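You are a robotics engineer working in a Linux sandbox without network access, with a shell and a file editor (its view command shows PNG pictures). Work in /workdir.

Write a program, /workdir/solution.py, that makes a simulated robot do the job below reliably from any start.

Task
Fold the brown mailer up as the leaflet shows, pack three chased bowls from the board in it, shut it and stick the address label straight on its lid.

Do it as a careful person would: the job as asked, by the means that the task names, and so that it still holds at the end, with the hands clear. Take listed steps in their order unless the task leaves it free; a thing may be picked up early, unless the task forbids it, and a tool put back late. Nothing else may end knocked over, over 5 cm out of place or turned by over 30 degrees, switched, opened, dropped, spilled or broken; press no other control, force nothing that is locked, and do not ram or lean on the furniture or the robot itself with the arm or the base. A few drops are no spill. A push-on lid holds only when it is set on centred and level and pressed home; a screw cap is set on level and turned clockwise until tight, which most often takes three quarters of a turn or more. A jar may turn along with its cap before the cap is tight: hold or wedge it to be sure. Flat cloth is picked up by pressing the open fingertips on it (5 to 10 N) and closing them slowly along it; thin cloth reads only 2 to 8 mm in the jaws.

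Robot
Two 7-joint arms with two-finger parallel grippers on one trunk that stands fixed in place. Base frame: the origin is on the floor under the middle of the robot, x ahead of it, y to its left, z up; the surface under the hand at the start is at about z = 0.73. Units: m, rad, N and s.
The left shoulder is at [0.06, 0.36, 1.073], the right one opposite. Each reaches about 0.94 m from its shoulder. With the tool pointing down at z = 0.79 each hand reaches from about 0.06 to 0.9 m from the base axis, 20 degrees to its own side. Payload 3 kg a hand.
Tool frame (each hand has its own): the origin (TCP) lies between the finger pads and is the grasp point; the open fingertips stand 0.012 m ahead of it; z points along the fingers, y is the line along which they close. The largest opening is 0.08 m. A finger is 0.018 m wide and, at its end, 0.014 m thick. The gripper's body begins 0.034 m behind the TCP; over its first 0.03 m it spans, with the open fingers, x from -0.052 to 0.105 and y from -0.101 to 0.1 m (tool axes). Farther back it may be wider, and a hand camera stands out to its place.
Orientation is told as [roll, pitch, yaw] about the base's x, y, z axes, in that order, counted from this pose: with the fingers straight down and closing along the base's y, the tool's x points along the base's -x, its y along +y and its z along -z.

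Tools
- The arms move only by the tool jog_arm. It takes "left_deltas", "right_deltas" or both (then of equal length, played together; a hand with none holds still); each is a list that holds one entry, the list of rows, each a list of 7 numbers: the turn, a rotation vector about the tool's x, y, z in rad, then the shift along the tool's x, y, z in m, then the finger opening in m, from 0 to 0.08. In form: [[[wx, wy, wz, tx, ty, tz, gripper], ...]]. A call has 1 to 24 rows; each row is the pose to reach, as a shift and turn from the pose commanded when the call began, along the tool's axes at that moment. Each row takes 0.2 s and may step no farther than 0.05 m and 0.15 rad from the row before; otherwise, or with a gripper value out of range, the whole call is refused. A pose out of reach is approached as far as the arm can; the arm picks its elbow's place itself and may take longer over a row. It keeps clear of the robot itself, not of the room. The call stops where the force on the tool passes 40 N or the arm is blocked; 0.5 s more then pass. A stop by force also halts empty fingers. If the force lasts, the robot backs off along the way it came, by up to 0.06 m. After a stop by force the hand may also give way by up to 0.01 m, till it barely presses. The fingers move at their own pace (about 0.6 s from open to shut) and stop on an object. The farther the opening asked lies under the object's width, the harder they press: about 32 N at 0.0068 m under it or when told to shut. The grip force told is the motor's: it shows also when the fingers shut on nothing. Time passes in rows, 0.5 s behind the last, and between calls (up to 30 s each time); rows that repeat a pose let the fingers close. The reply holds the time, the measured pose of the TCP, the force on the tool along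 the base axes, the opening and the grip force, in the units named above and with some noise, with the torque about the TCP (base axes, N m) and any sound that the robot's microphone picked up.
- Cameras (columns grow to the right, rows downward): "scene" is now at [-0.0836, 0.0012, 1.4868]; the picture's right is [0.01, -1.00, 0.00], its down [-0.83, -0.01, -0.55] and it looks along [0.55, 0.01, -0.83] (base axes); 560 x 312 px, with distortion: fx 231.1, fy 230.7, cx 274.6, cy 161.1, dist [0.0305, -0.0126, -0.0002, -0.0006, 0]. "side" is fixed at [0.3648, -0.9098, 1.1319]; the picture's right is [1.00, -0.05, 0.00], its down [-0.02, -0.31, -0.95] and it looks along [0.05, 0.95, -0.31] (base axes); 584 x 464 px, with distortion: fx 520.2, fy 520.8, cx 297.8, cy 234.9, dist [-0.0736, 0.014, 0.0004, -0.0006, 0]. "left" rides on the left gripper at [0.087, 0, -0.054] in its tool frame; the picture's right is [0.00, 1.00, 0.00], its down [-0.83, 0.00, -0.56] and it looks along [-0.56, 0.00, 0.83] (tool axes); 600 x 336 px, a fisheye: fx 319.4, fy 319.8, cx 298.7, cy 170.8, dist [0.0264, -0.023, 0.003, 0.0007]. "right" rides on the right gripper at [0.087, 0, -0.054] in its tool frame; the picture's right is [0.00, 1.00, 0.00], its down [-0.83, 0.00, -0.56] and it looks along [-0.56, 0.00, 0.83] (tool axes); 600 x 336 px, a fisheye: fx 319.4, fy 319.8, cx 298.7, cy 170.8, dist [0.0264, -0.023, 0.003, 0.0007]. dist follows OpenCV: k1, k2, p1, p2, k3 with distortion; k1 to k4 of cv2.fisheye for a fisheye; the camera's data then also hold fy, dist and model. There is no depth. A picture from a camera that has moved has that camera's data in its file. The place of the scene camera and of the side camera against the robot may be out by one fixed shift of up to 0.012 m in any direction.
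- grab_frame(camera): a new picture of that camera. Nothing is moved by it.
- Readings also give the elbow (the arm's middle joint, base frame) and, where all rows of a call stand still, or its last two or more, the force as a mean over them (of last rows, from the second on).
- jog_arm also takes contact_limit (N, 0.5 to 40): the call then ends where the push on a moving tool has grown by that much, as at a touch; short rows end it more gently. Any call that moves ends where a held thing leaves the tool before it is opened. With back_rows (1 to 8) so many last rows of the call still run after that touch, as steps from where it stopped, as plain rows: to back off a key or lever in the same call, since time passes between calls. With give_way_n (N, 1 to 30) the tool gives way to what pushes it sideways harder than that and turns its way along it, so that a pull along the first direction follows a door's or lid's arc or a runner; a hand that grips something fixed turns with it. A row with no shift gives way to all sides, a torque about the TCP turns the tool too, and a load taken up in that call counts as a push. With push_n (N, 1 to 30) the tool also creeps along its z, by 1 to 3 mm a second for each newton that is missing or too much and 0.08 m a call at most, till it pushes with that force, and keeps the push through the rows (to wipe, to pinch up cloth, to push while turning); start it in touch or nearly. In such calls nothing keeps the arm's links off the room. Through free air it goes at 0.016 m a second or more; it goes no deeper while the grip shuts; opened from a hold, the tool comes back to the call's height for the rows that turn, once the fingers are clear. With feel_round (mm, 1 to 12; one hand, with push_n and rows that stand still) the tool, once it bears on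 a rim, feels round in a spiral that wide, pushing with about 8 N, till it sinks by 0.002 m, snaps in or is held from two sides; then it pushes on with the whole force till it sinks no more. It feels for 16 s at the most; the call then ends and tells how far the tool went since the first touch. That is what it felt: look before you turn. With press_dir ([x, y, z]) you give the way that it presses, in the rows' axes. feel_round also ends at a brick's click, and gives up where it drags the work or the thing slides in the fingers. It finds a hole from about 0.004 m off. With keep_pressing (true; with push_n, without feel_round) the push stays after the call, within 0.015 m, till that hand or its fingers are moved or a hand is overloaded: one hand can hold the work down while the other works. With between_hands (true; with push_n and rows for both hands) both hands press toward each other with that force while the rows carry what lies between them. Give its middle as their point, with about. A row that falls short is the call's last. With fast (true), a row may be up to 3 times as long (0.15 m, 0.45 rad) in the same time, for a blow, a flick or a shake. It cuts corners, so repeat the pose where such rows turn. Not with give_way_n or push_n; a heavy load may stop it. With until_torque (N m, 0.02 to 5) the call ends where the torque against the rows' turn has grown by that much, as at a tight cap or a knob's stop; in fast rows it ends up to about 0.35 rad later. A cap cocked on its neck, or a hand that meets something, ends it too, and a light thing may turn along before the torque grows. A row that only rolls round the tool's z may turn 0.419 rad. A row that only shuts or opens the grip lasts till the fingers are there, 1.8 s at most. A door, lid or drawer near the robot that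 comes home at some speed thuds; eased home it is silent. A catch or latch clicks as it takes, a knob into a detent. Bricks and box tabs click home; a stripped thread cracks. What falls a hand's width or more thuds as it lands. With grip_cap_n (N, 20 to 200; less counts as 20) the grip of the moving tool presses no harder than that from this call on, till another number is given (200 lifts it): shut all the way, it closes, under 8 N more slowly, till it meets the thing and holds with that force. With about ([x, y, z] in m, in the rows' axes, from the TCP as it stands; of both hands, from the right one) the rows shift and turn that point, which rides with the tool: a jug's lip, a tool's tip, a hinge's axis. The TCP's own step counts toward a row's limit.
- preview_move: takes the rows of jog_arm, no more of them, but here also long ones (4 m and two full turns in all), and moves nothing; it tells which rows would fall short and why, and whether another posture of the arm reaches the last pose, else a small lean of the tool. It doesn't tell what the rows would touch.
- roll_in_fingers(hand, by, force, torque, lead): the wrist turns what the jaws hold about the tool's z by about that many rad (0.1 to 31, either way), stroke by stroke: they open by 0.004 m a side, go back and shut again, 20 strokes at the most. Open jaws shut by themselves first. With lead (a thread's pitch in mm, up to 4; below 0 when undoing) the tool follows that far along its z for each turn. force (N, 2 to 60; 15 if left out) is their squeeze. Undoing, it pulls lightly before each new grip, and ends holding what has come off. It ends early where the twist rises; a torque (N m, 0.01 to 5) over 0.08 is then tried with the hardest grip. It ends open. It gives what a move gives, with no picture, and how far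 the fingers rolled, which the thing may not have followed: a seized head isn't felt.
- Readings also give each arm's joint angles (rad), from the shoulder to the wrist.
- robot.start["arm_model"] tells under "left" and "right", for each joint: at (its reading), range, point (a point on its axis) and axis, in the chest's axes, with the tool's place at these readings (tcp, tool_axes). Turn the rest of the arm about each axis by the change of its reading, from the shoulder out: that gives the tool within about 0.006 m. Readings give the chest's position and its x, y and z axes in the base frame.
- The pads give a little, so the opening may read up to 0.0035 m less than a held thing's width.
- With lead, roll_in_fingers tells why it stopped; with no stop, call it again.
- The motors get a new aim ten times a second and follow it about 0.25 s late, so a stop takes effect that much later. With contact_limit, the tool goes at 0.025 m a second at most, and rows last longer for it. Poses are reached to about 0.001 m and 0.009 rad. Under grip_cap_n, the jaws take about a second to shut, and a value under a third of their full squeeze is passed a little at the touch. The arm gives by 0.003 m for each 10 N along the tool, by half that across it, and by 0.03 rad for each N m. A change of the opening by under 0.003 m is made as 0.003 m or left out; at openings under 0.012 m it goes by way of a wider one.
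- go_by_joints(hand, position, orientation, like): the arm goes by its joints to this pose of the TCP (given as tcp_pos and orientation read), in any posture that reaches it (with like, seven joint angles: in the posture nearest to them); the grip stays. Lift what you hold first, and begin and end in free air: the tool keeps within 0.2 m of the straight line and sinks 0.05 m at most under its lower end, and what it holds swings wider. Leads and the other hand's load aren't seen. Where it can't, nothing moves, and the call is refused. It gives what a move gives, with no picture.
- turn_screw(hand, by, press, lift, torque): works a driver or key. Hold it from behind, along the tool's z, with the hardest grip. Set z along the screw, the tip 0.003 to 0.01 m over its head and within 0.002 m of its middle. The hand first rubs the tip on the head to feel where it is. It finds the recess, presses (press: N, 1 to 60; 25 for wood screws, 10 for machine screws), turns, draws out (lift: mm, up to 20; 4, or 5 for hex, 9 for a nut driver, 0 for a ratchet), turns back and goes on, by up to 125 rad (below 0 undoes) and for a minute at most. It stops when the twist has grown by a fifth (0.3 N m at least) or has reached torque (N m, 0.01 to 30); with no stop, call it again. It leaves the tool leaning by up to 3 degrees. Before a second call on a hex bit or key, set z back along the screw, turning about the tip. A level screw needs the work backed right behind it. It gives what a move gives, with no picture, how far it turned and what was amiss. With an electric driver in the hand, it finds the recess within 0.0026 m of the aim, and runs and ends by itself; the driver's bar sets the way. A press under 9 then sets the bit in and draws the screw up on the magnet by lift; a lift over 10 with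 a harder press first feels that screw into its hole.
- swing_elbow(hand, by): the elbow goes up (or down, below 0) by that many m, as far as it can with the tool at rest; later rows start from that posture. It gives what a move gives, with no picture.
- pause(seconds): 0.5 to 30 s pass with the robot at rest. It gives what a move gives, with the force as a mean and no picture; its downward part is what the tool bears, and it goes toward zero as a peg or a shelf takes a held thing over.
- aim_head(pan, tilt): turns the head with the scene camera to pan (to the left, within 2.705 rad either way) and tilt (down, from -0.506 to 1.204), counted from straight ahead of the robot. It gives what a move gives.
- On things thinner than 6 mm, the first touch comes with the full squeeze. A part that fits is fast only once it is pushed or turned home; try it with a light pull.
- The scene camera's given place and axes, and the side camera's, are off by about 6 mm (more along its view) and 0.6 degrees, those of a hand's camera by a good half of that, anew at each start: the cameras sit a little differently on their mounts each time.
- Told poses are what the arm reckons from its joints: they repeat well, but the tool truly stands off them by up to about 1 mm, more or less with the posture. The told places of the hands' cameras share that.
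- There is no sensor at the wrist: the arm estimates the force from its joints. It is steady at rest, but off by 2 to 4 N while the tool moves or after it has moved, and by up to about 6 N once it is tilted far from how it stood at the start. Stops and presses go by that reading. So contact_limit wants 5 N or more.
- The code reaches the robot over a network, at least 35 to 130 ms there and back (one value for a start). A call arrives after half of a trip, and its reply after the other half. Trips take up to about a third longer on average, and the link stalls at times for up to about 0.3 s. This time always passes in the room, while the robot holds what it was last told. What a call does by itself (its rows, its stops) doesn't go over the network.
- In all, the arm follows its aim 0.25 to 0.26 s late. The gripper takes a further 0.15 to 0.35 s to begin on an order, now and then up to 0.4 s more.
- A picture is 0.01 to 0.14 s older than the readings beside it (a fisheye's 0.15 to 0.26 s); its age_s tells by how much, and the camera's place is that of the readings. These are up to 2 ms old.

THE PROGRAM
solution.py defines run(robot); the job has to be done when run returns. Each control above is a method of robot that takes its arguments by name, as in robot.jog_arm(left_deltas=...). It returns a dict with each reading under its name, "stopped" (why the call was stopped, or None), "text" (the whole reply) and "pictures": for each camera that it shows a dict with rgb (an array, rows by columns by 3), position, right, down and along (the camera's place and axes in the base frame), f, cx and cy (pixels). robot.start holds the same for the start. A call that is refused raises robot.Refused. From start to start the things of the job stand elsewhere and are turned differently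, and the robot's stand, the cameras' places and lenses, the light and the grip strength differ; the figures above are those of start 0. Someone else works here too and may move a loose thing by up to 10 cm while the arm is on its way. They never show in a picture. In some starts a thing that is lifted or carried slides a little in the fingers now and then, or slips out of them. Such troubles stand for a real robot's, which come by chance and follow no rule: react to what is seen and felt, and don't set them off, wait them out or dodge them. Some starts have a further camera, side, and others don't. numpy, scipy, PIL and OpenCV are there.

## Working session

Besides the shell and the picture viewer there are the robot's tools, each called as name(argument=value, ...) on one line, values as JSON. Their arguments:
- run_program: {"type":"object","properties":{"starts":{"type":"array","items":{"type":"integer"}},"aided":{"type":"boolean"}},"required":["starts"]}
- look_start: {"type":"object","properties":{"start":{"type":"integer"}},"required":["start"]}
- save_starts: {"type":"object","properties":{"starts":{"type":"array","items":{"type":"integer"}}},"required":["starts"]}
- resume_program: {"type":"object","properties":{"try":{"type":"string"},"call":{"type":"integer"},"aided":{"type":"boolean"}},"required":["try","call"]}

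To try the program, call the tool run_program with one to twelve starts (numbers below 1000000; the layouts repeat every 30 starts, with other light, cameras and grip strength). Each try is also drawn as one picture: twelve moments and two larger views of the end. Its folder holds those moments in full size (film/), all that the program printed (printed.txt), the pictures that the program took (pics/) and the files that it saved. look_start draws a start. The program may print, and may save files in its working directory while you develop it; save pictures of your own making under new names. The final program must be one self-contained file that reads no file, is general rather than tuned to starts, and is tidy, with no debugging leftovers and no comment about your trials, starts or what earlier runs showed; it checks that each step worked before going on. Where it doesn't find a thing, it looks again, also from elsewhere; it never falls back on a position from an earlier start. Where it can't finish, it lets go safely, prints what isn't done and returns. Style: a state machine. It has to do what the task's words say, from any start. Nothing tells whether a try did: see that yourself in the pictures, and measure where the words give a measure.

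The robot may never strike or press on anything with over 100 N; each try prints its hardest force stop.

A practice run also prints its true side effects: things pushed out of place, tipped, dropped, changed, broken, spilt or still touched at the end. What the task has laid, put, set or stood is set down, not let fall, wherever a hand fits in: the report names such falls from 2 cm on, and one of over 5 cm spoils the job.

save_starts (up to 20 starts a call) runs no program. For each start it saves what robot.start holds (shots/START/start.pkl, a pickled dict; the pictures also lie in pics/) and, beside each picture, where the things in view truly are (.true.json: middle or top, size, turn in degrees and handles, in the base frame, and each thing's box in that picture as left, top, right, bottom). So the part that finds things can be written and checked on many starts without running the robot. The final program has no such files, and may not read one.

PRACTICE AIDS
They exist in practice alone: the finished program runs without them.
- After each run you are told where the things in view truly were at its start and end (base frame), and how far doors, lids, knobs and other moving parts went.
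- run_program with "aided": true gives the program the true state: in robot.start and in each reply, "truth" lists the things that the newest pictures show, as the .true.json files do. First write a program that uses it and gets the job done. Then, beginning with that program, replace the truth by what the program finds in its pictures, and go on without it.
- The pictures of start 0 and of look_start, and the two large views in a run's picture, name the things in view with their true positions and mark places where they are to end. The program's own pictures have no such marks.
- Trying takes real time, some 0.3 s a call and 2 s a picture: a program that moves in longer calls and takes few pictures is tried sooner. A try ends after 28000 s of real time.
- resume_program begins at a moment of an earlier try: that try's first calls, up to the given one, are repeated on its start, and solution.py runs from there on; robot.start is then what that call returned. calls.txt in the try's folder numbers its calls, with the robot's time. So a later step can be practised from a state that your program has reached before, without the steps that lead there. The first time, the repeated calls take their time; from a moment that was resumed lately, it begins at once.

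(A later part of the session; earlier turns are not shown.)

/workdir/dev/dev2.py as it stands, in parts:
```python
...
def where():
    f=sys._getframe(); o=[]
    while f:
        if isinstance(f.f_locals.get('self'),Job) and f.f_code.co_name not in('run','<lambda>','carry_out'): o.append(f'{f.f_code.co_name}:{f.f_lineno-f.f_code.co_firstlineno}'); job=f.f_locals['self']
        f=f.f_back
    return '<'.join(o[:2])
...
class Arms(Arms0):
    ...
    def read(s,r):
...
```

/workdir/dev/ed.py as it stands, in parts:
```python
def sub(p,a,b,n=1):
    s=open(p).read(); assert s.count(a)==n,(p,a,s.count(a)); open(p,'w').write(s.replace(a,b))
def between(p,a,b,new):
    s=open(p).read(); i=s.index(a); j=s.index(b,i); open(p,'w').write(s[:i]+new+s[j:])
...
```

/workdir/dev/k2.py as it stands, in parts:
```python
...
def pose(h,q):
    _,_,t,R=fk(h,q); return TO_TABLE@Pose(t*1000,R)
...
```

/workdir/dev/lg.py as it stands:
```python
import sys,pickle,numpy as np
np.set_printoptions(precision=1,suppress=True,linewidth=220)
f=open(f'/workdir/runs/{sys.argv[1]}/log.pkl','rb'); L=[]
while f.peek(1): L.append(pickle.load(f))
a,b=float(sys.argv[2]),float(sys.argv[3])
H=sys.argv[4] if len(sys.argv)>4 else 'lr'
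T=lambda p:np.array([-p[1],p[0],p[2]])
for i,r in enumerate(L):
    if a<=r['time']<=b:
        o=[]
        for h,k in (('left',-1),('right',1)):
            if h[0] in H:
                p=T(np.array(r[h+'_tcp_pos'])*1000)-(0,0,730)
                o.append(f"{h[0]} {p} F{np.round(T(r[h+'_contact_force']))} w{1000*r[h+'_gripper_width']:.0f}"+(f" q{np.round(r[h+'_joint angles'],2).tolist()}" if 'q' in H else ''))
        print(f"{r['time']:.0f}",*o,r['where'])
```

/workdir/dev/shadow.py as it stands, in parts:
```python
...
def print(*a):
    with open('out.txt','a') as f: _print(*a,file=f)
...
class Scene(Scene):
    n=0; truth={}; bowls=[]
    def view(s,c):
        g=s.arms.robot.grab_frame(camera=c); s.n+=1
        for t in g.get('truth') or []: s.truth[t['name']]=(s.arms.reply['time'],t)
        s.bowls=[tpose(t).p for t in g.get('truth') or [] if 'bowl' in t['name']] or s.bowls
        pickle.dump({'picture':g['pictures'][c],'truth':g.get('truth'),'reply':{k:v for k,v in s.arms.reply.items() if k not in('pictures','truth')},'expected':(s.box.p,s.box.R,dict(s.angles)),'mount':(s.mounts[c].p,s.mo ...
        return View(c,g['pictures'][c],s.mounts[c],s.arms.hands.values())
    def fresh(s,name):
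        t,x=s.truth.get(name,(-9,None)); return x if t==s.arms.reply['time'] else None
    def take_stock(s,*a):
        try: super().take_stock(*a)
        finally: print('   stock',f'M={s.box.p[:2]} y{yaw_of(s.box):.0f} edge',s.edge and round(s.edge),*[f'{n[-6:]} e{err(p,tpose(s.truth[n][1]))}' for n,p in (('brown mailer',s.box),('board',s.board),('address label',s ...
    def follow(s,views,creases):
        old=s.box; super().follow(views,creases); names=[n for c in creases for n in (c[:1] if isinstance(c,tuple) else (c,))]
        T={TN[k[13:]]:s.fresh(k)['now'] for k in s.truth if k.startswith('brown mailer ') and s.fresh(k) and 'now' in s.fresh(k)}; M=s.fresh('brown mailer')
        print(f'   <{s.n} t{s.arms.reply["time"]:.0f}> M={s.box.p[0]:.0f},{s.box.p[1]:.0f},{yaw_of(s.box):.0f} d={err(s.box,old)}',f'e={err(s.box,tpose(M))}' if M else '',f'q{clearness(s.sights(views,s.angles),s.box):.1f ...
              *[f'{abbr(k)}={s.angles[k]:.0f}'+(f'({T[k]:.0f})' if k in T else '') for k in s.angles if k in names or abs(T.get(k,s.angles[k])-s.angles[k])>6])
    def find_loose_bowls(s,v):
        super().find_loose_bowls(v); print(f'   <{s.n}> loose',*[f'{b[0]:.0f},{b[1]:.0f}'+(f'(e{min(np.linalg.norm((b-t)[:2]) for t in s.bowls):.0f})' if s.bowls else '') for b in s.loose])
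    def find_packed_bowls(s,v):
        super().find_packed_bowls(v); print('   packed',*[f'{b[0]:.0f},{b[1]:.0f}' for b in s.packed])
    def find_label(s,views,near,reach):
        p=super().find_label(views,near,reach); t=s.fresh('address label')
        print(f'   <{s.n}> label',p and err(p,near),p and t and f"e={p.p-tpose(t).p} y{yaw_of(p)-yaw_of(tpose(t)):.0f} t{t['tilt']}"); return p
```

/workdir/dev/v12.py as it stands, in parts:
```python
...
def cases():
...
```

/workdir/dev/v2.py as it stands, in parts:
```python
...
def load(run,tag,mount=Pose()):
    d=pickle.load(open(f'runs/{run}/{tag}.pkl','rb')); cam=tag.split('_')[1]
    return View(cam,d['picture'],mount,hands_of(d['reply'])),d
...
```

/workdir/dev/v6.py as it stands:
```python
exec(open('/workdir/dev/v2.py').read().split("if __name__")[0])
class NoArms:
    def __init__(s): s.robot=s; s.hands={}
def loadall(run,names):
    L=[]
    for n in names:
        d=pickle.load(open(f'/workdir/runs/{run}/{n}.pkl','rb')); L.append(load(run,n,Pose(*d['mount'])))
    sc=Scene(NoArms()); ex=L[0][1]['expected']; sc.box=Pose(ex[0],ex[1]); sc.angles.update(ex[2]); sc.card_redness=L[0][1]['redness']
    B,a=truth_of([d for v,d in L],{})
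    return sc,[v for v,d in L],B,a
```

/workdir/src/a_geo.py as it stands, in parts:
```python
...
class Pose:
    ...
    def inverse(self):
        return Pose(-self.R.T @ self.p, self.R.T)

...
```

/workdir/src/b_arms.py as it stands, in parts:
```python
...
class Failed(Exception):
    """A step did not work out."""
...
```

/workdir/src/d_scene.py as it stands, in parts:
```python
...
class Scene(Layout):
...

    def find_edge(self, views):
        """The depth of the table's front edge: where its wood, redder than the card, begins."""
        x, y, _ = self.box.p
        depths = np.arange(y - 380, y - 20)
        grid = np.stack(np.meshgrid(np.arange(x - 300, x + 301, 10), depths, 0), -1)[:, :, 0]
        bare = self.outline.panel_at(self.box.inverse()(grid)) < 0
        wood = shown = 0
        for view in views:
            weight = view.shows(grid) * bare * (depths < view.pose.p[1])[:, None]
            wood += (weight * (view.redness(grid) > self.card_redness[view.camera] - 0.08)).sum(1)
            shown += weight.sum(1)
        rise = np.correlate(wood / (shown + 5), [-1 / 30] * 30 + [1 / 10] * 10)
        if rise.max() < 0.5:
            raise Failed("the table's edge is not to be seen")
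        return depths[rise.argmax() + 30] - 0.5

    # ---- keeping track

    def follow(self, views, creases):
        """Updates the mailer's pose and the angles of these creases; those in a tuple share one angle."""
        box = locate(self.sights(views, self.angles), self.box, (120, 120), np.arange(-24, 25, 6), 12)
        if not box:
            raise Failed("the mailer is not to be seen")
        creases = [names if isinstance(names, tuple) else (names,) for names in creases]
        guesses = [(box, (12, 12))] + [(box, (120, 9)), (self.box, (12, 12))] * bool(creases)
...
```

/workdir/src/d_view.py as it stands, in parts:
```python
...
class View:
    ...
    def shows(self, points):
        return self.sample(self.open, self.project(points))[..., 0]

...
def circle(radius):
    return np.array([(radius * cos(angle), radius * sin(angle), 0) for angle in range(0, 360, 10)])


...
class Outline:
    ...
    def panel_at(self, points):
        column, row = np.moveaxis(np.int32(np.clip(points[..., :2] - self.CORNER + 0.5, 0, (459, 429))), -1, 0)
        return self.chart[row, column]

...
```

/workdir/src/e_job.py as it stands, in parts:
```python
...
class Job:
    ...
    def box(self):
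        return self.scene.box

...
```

```bash
cd /workdir && grep -h stock runs/086_start8/out.txt runs/104_start{31,34,41}/out.txt | cut -c1-60; cat > dev/v13.py <<'EOF'
import pickle,numpy as np
from scipy import ndimage
import matplotlib; matplotlib.use('Agg'); import matplotlib.pyplot as plt
EOF
python3 dev/v13.py; cat > dev/v13.py <<'EOF'
import pickle,numpy as np
D=pickle.load(open('/workdir/v/edge.pkl','rb'))
for run,e,depths,W,C,card in D:
    red=np.hstack([np.where(w>0.5,c@(1,0,-1),np.nan) for w,c in zip(W,C)])
    o=[]
    for k in (4,8):
        from numpy.lib.stride_tricks import sliding_window_view as sw
        m=sw(red,k,axis=0).mean(-1)
        step=m[k:]-m[:-k]
        n=(~np.isnan(step)).sum(1)
        sc=np.nansum(np.clip(step,-0.15,0.15),1)/(n+20)
        i=sc.argmax(); d=depths[i+k]-0.5
        rest=sc.copy(); rest[max(i-15,0):i+16]=0
        o.append(f'k{k}: {d:.0f} ({d-e:+.0f}) n{n[i]} {sc[i]:.3f} 2nd {rest.max():.3f}@{depths[rest.argmax()+k]:.0f}')
    print(run,*o,sep=' | ')
EOF
python3 dev/v13.py
```

```text
   stock M=[-66.4 427.2] y-17 edge 315 mailer e-0,0,0 board 
   stock M=[-48.5 602. ] y-3 edge 415 mailer e1,0,0 board e-
   stock M=[-71.2 437. ] y-12 edge 314 mailer e-1,-0,0 board
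   stock M=[-11.  425.8] y-13 edge 313 mailer e0,-0,1 board 
082_start0 | k4: 214 (-0) n170 0.112 2nd 0.054@179 | k8: 214 (-0) n168 0.128 2nd 0.065@184
082_start14 | k4: 264 (-2) n157 0.106 2nd 0.032@188 | k8: 264 (-2) n154 0.129 2nd 0.047@188
082_start15 | k4: 312 (-2) n170 0.112 2nd 0.036@192 | k8: 312 (-2) n164 0.132 2nd 0.050@191
082_start17 | k4: 314 (-2) n73 0.105 2nd 0.047@201 | k8: 314 (-2) n67 0.115 2nd 0.071@178
082_start20 | k4: 264 (-2) n124 0.117 2nd 0.042@196 | k8: 262 (-2) n116 0.127 2nd 0.054@196
082_start21 | k4: 514 (-0) n62 0.090 2nd 0.033@240 | k8: 514 (-0) n56 0.106 2nd 0.039@244
082_start27 | k4: 314 (-2) n172 0.104 2nd 0.052@188 | k8: 312 (-2) n168 0.116 2nd 0.063@187
082_start5 | k4: 314 (-0) n149 0.109 2nd 0.054@192 | k8: 314 (-0) n145 0.123 2nd 0.061@191
082_start7 | k4: 364 (-0) n178 0.119 2nd 0.051@196 | k8: 364 (-2) n160 0.131 2nd 0.059@195
082_start9 | k4: 464 (-2) n77 0.094 2nd 0.031@228 | k8: 464 (-2) n70 0.110 2nd 0.046@229
086_start0 | k4: 214 (-0) n170 0.109 2nd 0.056@179 | k8: 214 (-0) n168 0.129 2nd 0.070@183
086_start15 | k4: 314 (-2) n172 0.111 2nd 0.037@192 | k8: 312 (-2) n165 0.132 2nd 0.051@192
086_start17 | k4: 314 (-2) n73 0.105 2nd 0.046@201 | k8: 314 (-2) n67 0.115 2nd 0.071@179
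086_start2 | k4: 314 (+0) n135 0.104 2nd 0.042@187 | k8: 314 (+0) n121 0.124 2nd 0.061@186
086_start20 | k4: 264 (-2) n124 0.117 2nd 0.044@196 | k8: 262 (-2) n115 0.127 2nd 0.056@196
086_start21 | k4: 516 (+0) n62 0.085 2nd 0.034@240 | k8: 516 (+0) n54 0.105 2nd 0.041@244
086_start22 | k4: 414 (-0) n183 0.127 2nd 0.028@224 | k8: 414 (-2) n162 0.133 2nd 0.036@227
086_start27 | k4: 314 (-2) n171 0.103 2nd 0.052@187 | k8: 312 (-2) n167 0.116 2nd 0.063@187
086_start5 | k4: 314 (-0) n151 0.114 2nd 0.053@192 | k8: 314 (-0) n144 0.125 2nd 0.060@192
086_start7 | k4: 364 (-0) n176 0.119 2nd 0.051@196 | k8: 364 (-2) n158 0.130 2nd 0.058@195
086_start8 | k4: 314 (+50) n90 0.105 2nd 0.039@203 | k8: 314 (+50) n82 0.117 2nd 0.048@184
086_start9 | k4: 464 (-2) n78 0.096 2nd 0.030@228 | k8: 464 (-2) n72 0.110 2nd 0.044@228
104_start31 | k4: 414 (-52) n172 0.114 2nd 0.039@226 | k8: 412 (-52) n119 0.121 2nd 0.045@230
104_start33 | k4: 314 (-2) n183 0.108 2nd 0.054@186 | k8: 312 (-2) n180 0.122 2nd 0.064@186
104_start34 | k4: 314 (+48) n106 0.117 2nd 0.037@204 | k8: 314 (+48) n100 0.123 2nd 0.056@184
104_start36 | k4: 414 (-0) n85 0.095 2nd 0.055@193 | k8: 414 (-2) n83 0.107 2nd 0.064@191
104_start36 | k4: 414 (-2) n87 0.098 2nd 0.057@194 | k8: 414 (-2) n83 0.109 2nd 0.064@193
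104_start36 | k4: 416 (+2) n83 0.057 2nd 0.033@186 | k8: 414 (-0) n81 0.087 2nd 0.039@191
104_start40 | k4: 364 (-2) n72 0.105 2nd 0.055@188 | k8: 364 (-2) n68 0.111 2nd 0.064@188
104_start41 | k4: 312 (+48) n75 0.100 2nd 0.047@181 | k8: 312 (+48) n75 0.113 2nd 0.068@180
104_start42 | k4: 414 (+0) n107 0.102 2nd 0.047@196 | k8: 414 (-0) n106 0.116 2nd 0.057@199
104_start43 | k4: 414 (-2) n178 0.115 2nd 0.031@227 | k8: 414 (-2) n174 0.130 2nd 0.046@227
104_start44 | k4: 262 (-4) n163 0.118 2nd 0.047@187 | k8: 262 (-4) n157 0.129 2nd 0.064@188
104_start46 | k4: 414 (-2) n107 0.097 2nd 0.053@195 | k8: 414 (-2) n107 0.113 2nd 0.061@193
104_start46 | k4: 414 (-2) n107 0.100 2nd 0.053@195 | k8: 414 (-2) n99 0.115 2nd 0.060@193
104_start48 | k4: 364 (-2) n180 0.126 2nd 0.039@193 | k8: 364 (-2) n176 0.134 2nd 0.057@194
104_start49 | k4: 414 (-0) n105 0.108 2nd 0.045@193 | k8: 414 (-0) n105 0.123 2nd 0.060@193Traceback (most recent call last):
  File "/workdir/dev/v13.py", line 3, in <module>
    import matplotlib; matplotlib.use('Agg'); import matplotlib.pyplot as plt
    ^^^^^^^^^^^^^^^^^
ModuleNotFoundError: No module named 'matplotlib'
```

```bash
cd /workdir && cat dev/ed.py; grep -n "card_redness" src/*.py dev/*.py | cut -c1-150; cat > dev/v13.py <<'EOF'
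import pickle,numpy as np,cv2
D=pickle.load(open('/workdir/v/edge.pkl','rb'))
for run,e,depths,W,C,card in D:
    o=[]
    for gate in (-9,-0.05,):
        rise=shown=0
        for w,c,cr in zip(W,C,card):
            red=cv2.blur(c@(1,0,-1),(1,7))-cr
            weight=cv2.erode(w,np.ones((15,1)))[4:-4]
            rise+=(weight*np.clip((red[8:]-red[:-8])/0.2,-1,1)*(red[8:]>gate)).sum(1); shown+=weight.sum(1)
        sc=rise/(shown+20)
        i=sc.argmax(); d=depths[i+4]
        rest=sc.copy(); rest[max(i-15,0):i+16]=0
        o.append(f'{d:.0f} ({d-e:+.0f}) n{shown[i]:.0f} {sc[i]:.2f} 2nd {rest.max():.2f}@{depths[rest.argmax()+4]:.0f}')
    print(run,*o,sep=' | ')
EOF
python3 dev/v13.py
```

```text
def sub(p,a,b,n=1):
    s=open(p).read(); assert s.count(a)==n,(p,a,s.count(a)); open(p,'w').write(s.replace(a,b))
def between(p,a,b,new):
    s=open(p).read(); i=s.index(a); j=s.index(b,i); open(p,'w').write(s[:i]+new+s[j:])
G='src/a_geo.py'; A='src/b_arms.py'; M='src/c_moves.py'; L='src/d_layout.py'; V='src/d_view.py'; S='src/d_scene.py'; J='src/e_job.py'
src/d_scene.py:43:        self.card_redness = {}
src/d_scene.py:77:        self.card_redness = {view.camera: np.median(view.redness(self.box(circle(45)))) for view in views}
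src/d_scene.py:127:            wood += (weight * (view.redness(grid) > self.card_redness[view.camera] - 0.08)).sum(1)
dev/dev2.py:43:            return dict(box=P(s.box),angles={k:float(v) for k,v in s.angles.items()},edge=s.edge and float(s.edge),board=P(s.board),lab
dev/dev2.py:48:    s.mounts.update({c:P(m) for c,m in S['mounts'].items()}); s.card_redness=S['redness']; job.holding=set(S['holding']); job.berth=P(S
dev/shadow.py:17:        pickle.dump({'picture':g['pictures'][c],'truth':g.get('truth'),'reply':{k:v for k,v in s.arms.reply.items() if k not in('pict
dev/v6.py:8:    sc=Scene(NoArms()); ex=L[0][1]['expected']; sc.box=Pose(ex[0],ex[1]); sc.angles.update(ex[2]); sc.card_redness=L[0][1]['redness']
dev/v8.py:5:    sc.card_redness={view.camera: np.median(view.redness(sc.box(circle(45)))) for view in vs}
dev/v9.py:10:        yield e<8,round(e),round(c,2),round(view.shows(pose(circle(27))).mean(),2),round(r(14)-sc.card_redness[view.camera],2),round(max(
082_start0 | 215 (+0) n169 0.79 2nd 0.40@179 | 215 (+0) n169 0.72 2nd 0.06@301
082_start14 | 265 (-1) n154 0.79 2nd 0.26@187 | 267 (+1) n156 0.70 2nd 0.06@420
082_start15 | 313 (-2) n166 0.83 2nd 0.27@192 | 314 (-1) n168 0.78 2nd 0.03@497
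082_start17 | 314 (-1) n67 0.73 2nd 0.39@179 | 315 (+0) n63 0.71 2nd 0.03@343
082_start20 | 263 (-2) n116 0.82 2nd 0.32@195 | 264 (-1) n116 0.77 2nd 0.05@350
082_start21 | 515 (+0) n56 0.64 2nd 0.23@241 | 515 (+0) n56 0.64 2nd 0.04@573
082_start27 | 313 (-2) n169 0.70 2nd 0.38@187 | 314 (-1) n169 0.62 2nd 0.05@386
082_start5 | 314 (+0) n145 0.72 2nd 0.39@191 | 314 (+0) n145 0.71 2nd 0.03@404
082_start7 | 364 (-1) n160 0.80 2nd 0.37@195 | 364 (-1) n160 0.80 2nd 0.03@450
082_start9 | 464 (-1) n70 0.66 2nd 0.26@228 | 464 (-1) n70 0.66 2nd 0.04@538
086_start0 | 214 (-1) n168 0.79 2nd 0.42@179 | 215 (+0) n168 0.71 2nd 0.06@301
086_start15 | 313 (-2) n165 0.82 2nd 0.28@192 | 315 (+0) n168 0.75 2nd 0.03@498
086_start17 | 314 (-1) n67 0.73 2nd 0.40@179 | 314 (-1) n67 0.70 2nd 0.03@346
086_start2 | 314 (+1) n121 0.74 2nd 0.35@186 | 314 (+1) n121 0.74 2nd 0.05@402
086_start20 | 263 (-2) n116 0.82 2nd 0.34@196 | 264 (-1) n115 0.80 2nd 0.04@350
086_start21 | 515 (+0) n56 0.63 2nd 0.24@241 | 515 (+0) n56 0.63 2nd 0.04@575
086_start22 | 414 (-1) n164 0.86 2nd 0.21@225 | 414 (-1) n164 0.84 2nd 0.05@470
086_start27 | 313 (-2) n168 0.70 2nd 0.39@187 | 314 (-1) n169 0.64 2nd 0.04@385
086_start5 | 314 (+0) n144 0.74 2nd 0.38@191 | 314 (+0) n144 0.72 2nd 0.02@403
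086_start7 | 364 (-1) n158 0.80 2nd 0.36@196 | 364 (-1) n158 0.80 2nd 0.03@449
086_start8 | 314 (+49) n82 0.72 2nd 0.29@203 | 314 (+49) n82 0.71 2nd 0.05@371
086_start9 | 463 (-2) n71 0.67 2nd 0.25@228 | 464 (-1) n71 0.67 2nd 0.04@538
104_start31 | 413 (-52) n119 0.73 2nd 0.28@227 | 414 (-51) n120 0.67 2nd 0.05@566
104_start33 | 313 (-2) n181 0.73 2nd 0.39@186 | 313 (-2) n181 0.63 2nd 0.02@399
104_start34 | 313 (+48) n103 0.78 2nd 0.29@184 | 313 (+48) n103 0.78 2nd 0.04@400
104_start36 | 414 (-1) n83 0.62 2nd 0.40@191 | 414 (-1) n83 0.62 2nd 0.04@467
104_start36 | 414 (-1) n83 0.64 2nd 0.41@193 | 414 (-1) n83 0.64 2nd 0.02@498
104_start36 | 414 (-1) n83 0.47 2nd 0.23@189 | 416 (+1) n81 0.42 2nd 0.03@400
104_start40 | 363 (-2) n68 0.65 2nd 0.41@188 | 363 (-2) n68 0.65 2nd 0.06@450
104_start41 | 313 (+48) n75 0.68 2nd 0.39@180 | 313 (+48) n75 0.68 2nd 0.04@392
104_start42 | 414 (+0) n106 0.70 2nd 0.35@197 | 415 (+1) n106 0.70 2nd 0.07@499
104_start43 | 414 (-1) n175 0.77 2nd 0.25@227 | 414 (-1) n175 0.77 2nd 0.02@502
104_start44 | 262 (-4) n159 0.80 2nd 0.38@187 | 264 (-2) n161 0.76 2nd 0.07@418
104_start46 | 414 (-1) n107 0.64 2nd 0.38@194 | 414 (-1) n107 0.64 2nd 0.04@501
104_start46 | 414 (-1) n105 0.66 2nd 0.38@194 | 414 (-1) n105 0.66 2nd 0.04@500
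104_start48 | 364 (-1) n177 0.85 2nd 0.32@194 | 364 (-1) n177 0.85 2nd 0.05@421
104_start49 | 414 (+0) n105 0.76 2nd 0.34@193 | 414 (+0) n105 0.76 2nd 0.03@508
```

```bash
cd /workdir && python3 - <<'EOF'
exec(open('dev/ed.py').read())
sub(S,"        self.card_redness = {}\n","")
sub(S,"        self.card_redness = {view.camera: np.median(view.redness(self.box(circle(45)))) for view in views}\n","")
between(S,"    def find_edge(","    # ---- keeping track",'''    def find_edge(self, views):
        """The depth of the table's front edge: where the floor's colour steps up to that of wood, as red as the card."""
        x, y, _ = self.box.p
        depths = np.arange(y - 380, y - 20)
        grid = np.stack(np.meshgrid(np.arange(x - 300, x + 301, 10), depths, 0), -1)[:, :, 0]
        bare = self.outline.panel_at(self.box.inverse()(grid)) < 0
        rise = shown = 0
        for view in views:
            redness = cv2.blur(view.redness(grid), (1, 7)) - np.median(view.redness(self.box(circle(45))))
            before, beyond = redness[:-8], redness[8:]
            weight = cv2.erode(view.shows(grid) * bare * (depths < view.pose.p[1])[:, None], np.ones((15, 1)))[4:-4]
            rise += (weight * np.clip((beyond - before) / 0.2, -1, 1) * (beyond > -0.05)).sum(1)
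            shown += weight.sum(1)
        rise = rise / (shown + 20)
        if rise.max() < 0.25:
            raise Failed("the table's edge is not to be seen")
        return depths[rise.argmax() + 4]

''')
sub('dev/shadow.py',"n=0; truth={}; bowls=[]","n=0; truth={}; bowls=[]; card_redness={}")
EOF
grep -n "card_redness" dev/dev2.py dev/dry*.py | cut -c1-400
cat > dev/v14.py <<'EOF'
exec(open('/workdir/dev/v12.py').read().split("if __name__")[0])
o=[]
for run,n,B,vs in cases():
    sc=Scene(NoArms()); sc.box=B
    o.append(f'{n}:{sc.find_edge(vs):.0f}')
print(*o)
EOF
python3 dev/v14.py
```

```text
dev/dev2.py:43:            return dict(box=P(s.box),angles={k:float(v) for k,v in s.angles.items()},edge=s.edge and float(s.edge),board=P(s.board),label=P(s.label),loose=[b.tolist() for b in s.loose],packed=[b.tolist() for b in s.packed],mounts={c:P(m) for c,m in s.mounts.items()},redness={c:float(v) for c,v in s.card_redness.items()},holding=list(j.holding),berth=P(j.berth),latched=list(j.latched
dev/dev2.py:48:    s.mounts.update({c:P(m) for c,m in S['mounts'].items()}); s.card_redness=S['redness']; job.holding=set(S['holding']); job.berth=P(S.get('berth') or S['box']); job.latched=set(S['latched'])
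0:215 14:267 15:314 17:315 20:264 21:515 27:314 5:314 7:364 9:464 0:215 15:315 17:314 2:314 20:264 21:515 22:414 27:314 5:314 7:364 8:314 9:464 31:414 33:313 34:313 36:414 36:414 36:416 40:363 41:313 42:415 43:414 44:264 46:414 46:414 48:364 49:414
```

```bash
cd /workdir && dev/o 104_start34 200 | sed -n 1,40p; python3 dev/lg.py 104_start34 200 216 r | cut -c1-220
```

```text
find the things, attempt 1
   stock M=[-71.2 437. ] y-12 edge 314 mailer e-1,-0,0 board e-0,-3,1  label e-1,2,0 [-0.3  0.9 -3.6] [0.9 1.  9.3]
   <9 t37> M=-71,437,-12 d=-0,-0,-0 e=-1,-0,0 q1.5
lift the front wall, attempt 1
   <11 t60> M=-9,399,-1 d=-9,-2,-1 e=-2,-0,-0 q1.5
   <12 t102> M=7,400,-1 d=16,2,-0 e=-2,-0,-0 q1.3 F=90(90) LFE=0(0) RFE=0(0)
crease the front wall, attempt 1
   <13 t108> M=0,478,-0 d=0,-0,-0 e=-2,-1,1 q1.4
   <15 t145> M=2,484,-1 d=2,6,-1 e=-1,0,0 q1.4 F=91(91) LFE=-21(-22) RFE=-21(-22)
start the back crease, attempt 1
   <17 t193> M=-1,479,1 d=-1,1,1 e=-1,0,1 q1.4 F=89(89) B=22
lift the back wall, attempt 1
   !! stopped in row 13 (right hand): OVER t=210 lift_back:8
Trouble: stopped in row 13 (right hand): the force on the tool passed its limit at 40 N 
   <19 t227> M=-1,479,0 d=0,0,-0 e=-2,0,0 q1.4 B=22
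lift the back wall, attempt 2
   <21 t267> M=-3,477,3 d=-3,-3,2 e=-1,-0,1 q1.4 B=40
crease the back wall, attempt 1
   <23 t310> M=-3,476,2 d=1,-0,-0 e=-1,0,0 q1.2 F=89 B=87
fold the left ears in, attempt 1
   <24 t327> M=-1,500,0 d=-1,-0,0 e=-2,-0,0 q1.0 RBE=0(-13)
   <25 t369> M=-1,501,-0 d=-1,1,-1 e=-1,-0,-0 q1.1 F=90(89) B=80(81) LFE=83(84) LBE=71 RBE=0(-13)
raise the left side, attempt 1
   <26 t400> M=-0,500,1 d=1,-1,1 e=-0,-0,1 q1.0 F=89(89) B=75(77) LO=44 RBE=0(-10)
roll the left side in, attempt 1
   <27 t406> M=-1,500,1 d=-0,0,-0 e=-1,-0,1 q1.1 B=75(77) RBE=0(-10)
   <28 t419> M=-0,499,1 d=0,-1,0 e=-1,-0,0 q1.0 LBE=71(85) LO=40 RBE=0(-10)
   !! stopped in row 2 (left hand): the held thing left the tool; the commanded pose is now the measured one t=442 roll_side:29<fold_side:10
   !! stopped in row 1 (left hand): the held thing left the tool; the commanded pose is now the measured one t=443 roll_side:29<fold_side:10
   !! heard: click, click t=450 roll_side:31<fold_side:10
   <30 t475> M=-0,499,1 d=-0,-0,0 e=-1,-0,0 q1.1 F=91 B=91 LO=88(90) LT=90(91)
fold the right ears in, attempt 1
   <31 t491> M=-21,501,1 d=-0,1,1 e=-2,-0,1 q1.1
   <32 t534> M=-20,502,1 d=0,1,-0 e=-1,0,1 q1.2 RFE=83(83) RBE=77
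raise the right side, attempt 1
   <33 t563> M=-21,502,-0 d=-1,-0,-1 e=-1,1,-0 q0.9 RO=46
roll the right side in, attempt 1
   !! stopped in row 2 (right hand): the held thing left the tool; the commanded pose is now the measured one t=583 roll_side:29<fold_side:10
   !! heard: click, click t=612 press_tabs_home:12<fold_side:11
   !! stopped in row 2 (right hand): the held thing left the tool; the commanded pose is now the measured one t=612 press_tabs_home:12<fold_side:11
200 r [206.1 712.5 147.3] F[-0. -1.  1.] w0 lift_back:6<succeeds:2
203 r [206.3 712.9 147.6] F[-0.  1.  1.] w0 pin:2<lift_back:7
204 r [206.3 712.8 147.6] F[ 0.  1. -0.] w0 pin:3<lift_back:7
206 r [206.2 712.6 147.8] F[ 0.  1. -0.] w0 pin:4<lift_back:7
207 r [206.2 712.7 147.8] F[-0.  1. -0.] w0 bear_down:1<pin:5
210 r [102.2 734.1  50.9] F[-1.  1.  0.] w0 lift_back:8<succeeds:2
213 r [206.4 713.1 148. ] F[-2.  1. -0.] w0 succeeds:2<withdraw:10
215 r [242.1 714.  235.2] F[-1.  2. -1.] w0 lift:6<succeeds:2
```

```bash
cd /workdir && cat src/c_moves.py; cat dev/show.py
```

```text
# ---------------------------------------------------------------- where a hand stands, in the mailer's frame

SIDE_CHAIN = ("outer", "top", "inner")
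BOXED = {"front": 90, "back": 90,
         **{part(side, name): 90 for side in HAND for name in ("front ear", "back ear", *SIDE_CHAIN)}}
RIM = WALL_HEIGHT + CARD        # height of the finished walls and of the shut lid
FRONT_CORNER, BACK_CORNER = (-9, 0, TIP), (9, 0, TIP)   # edges of the shut fingertips

FRONT_HOLDS = {LEFT: (72, 28, 0), RIGHT: (82, 22, 21)}  # x, lean and elbow of a hand that holds the front wall
LIFTER_X, LIFTER_LEAN = 42.0, 14.0      # where the right hand takes the front wall, and how far it leans outward

LABEL_PLACE = (24, 0)
LABEL_FREE = 70.0               # so much of the held label stands out of the fingers
LABEL_LEAN = 48.0               # the held label stands this far off upright
LABEL_TOUCH = LABEL_FREE * cos(LABEL_LEAN)

# Attitudes along a stroke: (crease angle, heading, lean, toward).
BACK_EAR_STROKE = [(-24, 8, 18, -5), (0, 0, 18, 0), (15, -20, 18, -15), (30, -40, 18, -20), (45, -50, 18, -20),
                   (80, -60, 18, -20), (100, -80, 22, -30), (115, -90, 24, -40), (135, -90, 24, -50),
                   (145, -90, 23, -65)]
FRONT_EAR_STROKE = [(-40, -150, 15, -90), (50, -150, 15, -90), (80, -135, 15, -90), (110, -120, 15, -90),
                    (130, -105, 12, -30), (150, -105, 15, 30)]


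def springs_back_to(deepest):
    """The angle at which a crease comes to rest after it was folded to `deepest`."""
    return 0.616 * (deepest - 5)


def stroke_attitude(side, stroke, angle):
    at, heading, lean, toward = np.array(stroke, float).T
    heading, x, y = (np.interp(angle, at, values) for values in (heading, lean * cos(toward), lean * sin(toward)))
    return attitude(side, heading, np.hypot(x, y), np.degrees(np.arctan2(y, x)))


def against(point, normal, R):
    """The tool pose whose shut fingertips touch the plane through `point` from the side `normal`."""
    inward = R.T @ -normal
    reach = max((np.where(inward > 0, high, low) - (0, 0, TIP)) @ inward for low, high in hand_boxes(0)[:2])
    return place(point + normal * reach, R)


def in_notch(side, box, out, z):
    """Shut fingertips `z` above the table and `out` mm out of the flat blank's notch between back ear and wing."""
    point = box((side * (130.5 + 0.87 * out), 123.5 + out / 2, z))
    R = attitude(RIGHT, max(yaw_of(box), -8) - 165)
    x, y, _ = SHOULDER * (side, 1, 1) - point
    lean = max(np.hypot(x, y) - REACH, 0) / 3.6
    return place(point + 14 * sin(lean) * EZ, turn(vec(-y, x, 0) / np.hypot(x, y), lean) @ R)


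def wall_point(wall, x, height, angle, off=0.0):
    """A point `off` mm off the outer face of the front or back wall, `height` from its crease."""
    way = -1 if wall == "front" else 1
    return fold({wall: angle})[wall]((x, way * (HALF_DEPTH + height), -off))


def front_lift(angle, opening=80.0, gap=-3.0):
    """The right hand astride the front wall, which it lifts by its free edge with the near pad.
    The base comes up a little with it."""
    R = turn(EX, np.interp(angle, (0, 20, 40, 70, 90), (13, 22, 22, 10, 0))) @ attitude(RIGHT, 0, LIFTER_LEAN)
    edge = wall_point("front", LIFTER_X, FRONT_HEIGHT + gap * np.interp(angle, (35, 62), (1, 0)), angle)
    edge[2] += np.interp(angle, (0, 20, 70, 90), (0, 9, 9, 6))
    return place(edge, R, (0, opening / 2, TIP - np.interp(angle, (55, 90), (11, 27.5))))


def front_press(angle):
    """The left fingertips flat on the free edge of the front wall."""
    edge = wall_point("front", -86, FRONT_HEIGHT, angle)
    return place(edge, attitude(LEFT, 0))


def front_pinch(side, x, angle, lean, height=41):
    upright = Pose((side * x, -HALF_DEPTH, MID + height), attitude(side, 0, lean, 0))
    return hinge(vec(0, -HALF_DEPTH, MID), -EX, angle - 90) @ upright


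def back_lift(angle):
    """The right finger reaching in from the side under the tuck flap, while back wall and lid lie low."""
    point = wall_point("back", 68, 192, angle, np.interp(angle, (20, 90), (36.5, 14.5)))
    return place(point, attitude(RIGHT, -202, 45, 0))


def back_push(angle, height=198):
    R = attitude(RIGHT, -90, np.interp(angle, (55, 90, 130, 150), (-10, 0, 25, 18)), 90)
    return place(wall_point("back", np.interp(angle, (55, 125), (55, 20)), height, angle), R, BACK_CORNER)


def back_ear_push(side, angles, angle):
    """Opening and pose of a hand that straddles the back ear and pushes it with one pad."""
    name = part(side, "back ear")
    ear, R = fold({**angles, name: angle})[name], stroke_attitude(side, BACK_EAR_STROKE, angle)
    opening, normal = np.interp(angle, (100, 136), (80, 52)), -ear.R[:, 2]
    inward = R.T @ -normal
    point = ear((side * np.interp(angle, (40, 136), (145, 150)), 81, 0))
    point = point + normal * (9 * abs(inward[0]) - 20 * min(inward[2], 0))
    return opening, place(point, R, (0, -np.sign(inward[1]) * opening / 2, TIP))


def front_ear_push(side, angles, angle):
    name = part(side, "front ear")
    ear = fold({**angles, name: angle})[name]
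    return 0.0, against(ear((side * 143, -79, 0)), -ear.R[:, 2], stroke_attitude(side, FRONT_EAR_STROKE, angle))


def side_point(side, chain, distance):
    """A point on the outer face of the inner wall, `distance` from the base along the card, and its normal."""
    wall = fold({part(side, name): angle for name, angle in zip(SIDE_CHAIN, chain)})[part(side, "inner")]
    return wall((side * (HALF_WIDTH + distance), -5, 0)), -wall.R[:, 2]


def tipping(angle):
    """Tips the mailer backward about the crease of its back wall."""
    return hinge(vec(0, HALF_DEPTH, MID), -EX, angle)


def side_lift(side, angle, tipped=0.0):
    """The finger under the unfolded side: first its flank at the free edge, then its tip on the face."""
    R = attitude(side, -180, np.interp(angle, (20, 40, 60), (22, 30, 36)), np.interp(angle, (30, 60), (0, -35)))
    if angle <= 50:
        edge = side_point(side, (angle, 0, 0), 112.8)[0] + (0, -20, 80 * sin(tipped))
        return place(edge, R, (9, 0, TIP - 19))
    point, normal = side_point(side, (angle, 0, 0), 96)
    return against(point + (0, -15, 0), normal, R)


def straddle(side, x, z, opening):
    """A hand astride the side wall, with the pad of its inner finger `x` from the middle."""
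    return place((side * (x + opening / 2), -5, z), attitude(side, -90))


def lid_pinch(side, angle):
    """A hand that holds the back wall and the unfolded lid by the far end of the tuck flap."""
    return hinge(vec(0, HALF_DEPTH, MID), EX, angle - 90) @ Pose((side * 35, HALF_DEPTH, MID + 203), attitude(side, 0, 15))


def tuck_pinch(angle):
    flat = hinge(vec(0, TUCK_Y, MID), -EX, 90) @ Pose((-40, TUCK_Y, MID + 30), attitude(LEFT, 0))
    return fold({**BOXED, "tuck": angle})["tuck"] @ flat


def tuck_push(angle, opening=30):
    point = fold({**BOXED, "tuck": angle})["tuck"]((-40, TUCK_Y + np.interp(angle, (85, 95, 125), (40, 26, 33)), 0))
    return place(point + (0, np.interp(angle, (85, 95), (14, 0)) + opening / 2, 0), attitude(LEFT, 0))


def wing_push(side, angle):
    name = part(side, "wing")
    wing = fold({**BOXED, name: angle})[name]
    R = attitude(side, -180, 62, np.interp(angle, (0, 90, 150), (10, 0, -22)))
    return against(wing((side * (WING_X + 33), LID_Y + 42, 0)), -wing.R[:, 2], R)


def lid_draw(angle):
    """The right fingertips flat on the lid's front crease; they bear on it to draw it off upright."""
    crease = fold({**BOXED, "lid": angle})["lid"]((0, TUCK_Y, MID))
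    return place(crease + (0, 6, MID + 0.5 - np.interp(angle, (15, 30), (3, 0))), attitude(RIGHT, 0))


def lid_straddle(lid, tuck, level=0.0):
    """Opening and pose of a hand with one fingertip on the lid and one on the tuck flap, which it
    bends to `tuck`. As `level` goes to 1 the hand rights itself about the fingertip on the lid."""
    panels = fold({**BOXED, "lid": lid, "tuck": tuck})
    on_lid = panels["lid"]((0, TUCK_Y - 35, 0))
    _, y, z = on_lid - panels["tuck"]((0, TUCK_Y + 30, 0))
    opening, lean = np.hypot(y, z) + 5 * level, np.degrees(np.arctan2(z, y)) * (1 - level)
    return opening, place(on_lid + (4, 0, 0), attitude(RIGHT, 0, lean, -90) @ turn(EY, -14), (8, -opening / 2, TIP))


def backstop():
    """The open left hand behind the back wall, clear of a right hand that works on the lid."""
    return place((0, HALF_DEPTH - 1, 46), turn(EY, -12) @ attitude(LEFT, 90, 23, 90), (-9, 47, TIP))


def label_pinch(way, y, z):
    """The right hand coming from the side `way`, with its pads in a plane that rises toward the robot
    and their leading corner at this depth and height."""
    return place((8 * way, y, z), attitude(RIGHT, -90 - 90 * way, LABEL_LEAN, -90) @ turn(EY, 58), FRONT_CORNER)


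def held_label(way):
    """Where the pinched label should be in the tool's frame."""
    return label_pinch(way, 0, 0).inverse() @ Pose(R=turn(EX, LABEL_LEAN - 93)) @ Pose((0, LABEL_FREE - 40, 0))


def label_holder():
    """The left fingertips on the far end of the label, leaning back from the right hand."""
    return against(vec(LABEL_PLACE[0], LABEL_PLACE[1] + 27, RIM), EZ, attitude(LEFT, 90, 35, 80))


def label_lowered(way, height):
    """The pinch when the label's far edge lies in its place on the lid and the pads are `height` above it."""
    span = np.sqrt(LABEL_FREE ** 2 - min(height, LABEL_TOUCH) ** 2) - 1.5 * (height < LABEL_TOUCH)
    return label_pinch(way, 40 - span, RIM + height).shifted(*LABEL_PLACE, 0)
import sys,pickle,numpy as np,cv2
run=sys.argv[1]; ims=[]
for t in sys.argv[2:]:
    d=pickle.load(open(f'/workdir/runs/{run}/{t}.pkl','rb')); im=np.array(d['picture']['rgb'])
    im=(255*(im/255.)**0.7).astype(np.uint8)
    im=cv2.resize(im,(600,336)); cv2.putText(im,t,(4,14),0,.5,(255,255,0),1); ims.append(im)
    tr={x['name'][13:]:x['now'] for x in d['truth'] or [] if 'now' in x}; print(t,tr)
if len(ims)%2: ims.append(ims[0]*0)
cv2.imwrite('/workdir/v/s.png',np.vstack([np.hstack(ims[i:i+2]) for i in range(0,len(ims),2)])[...,::-1])
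```

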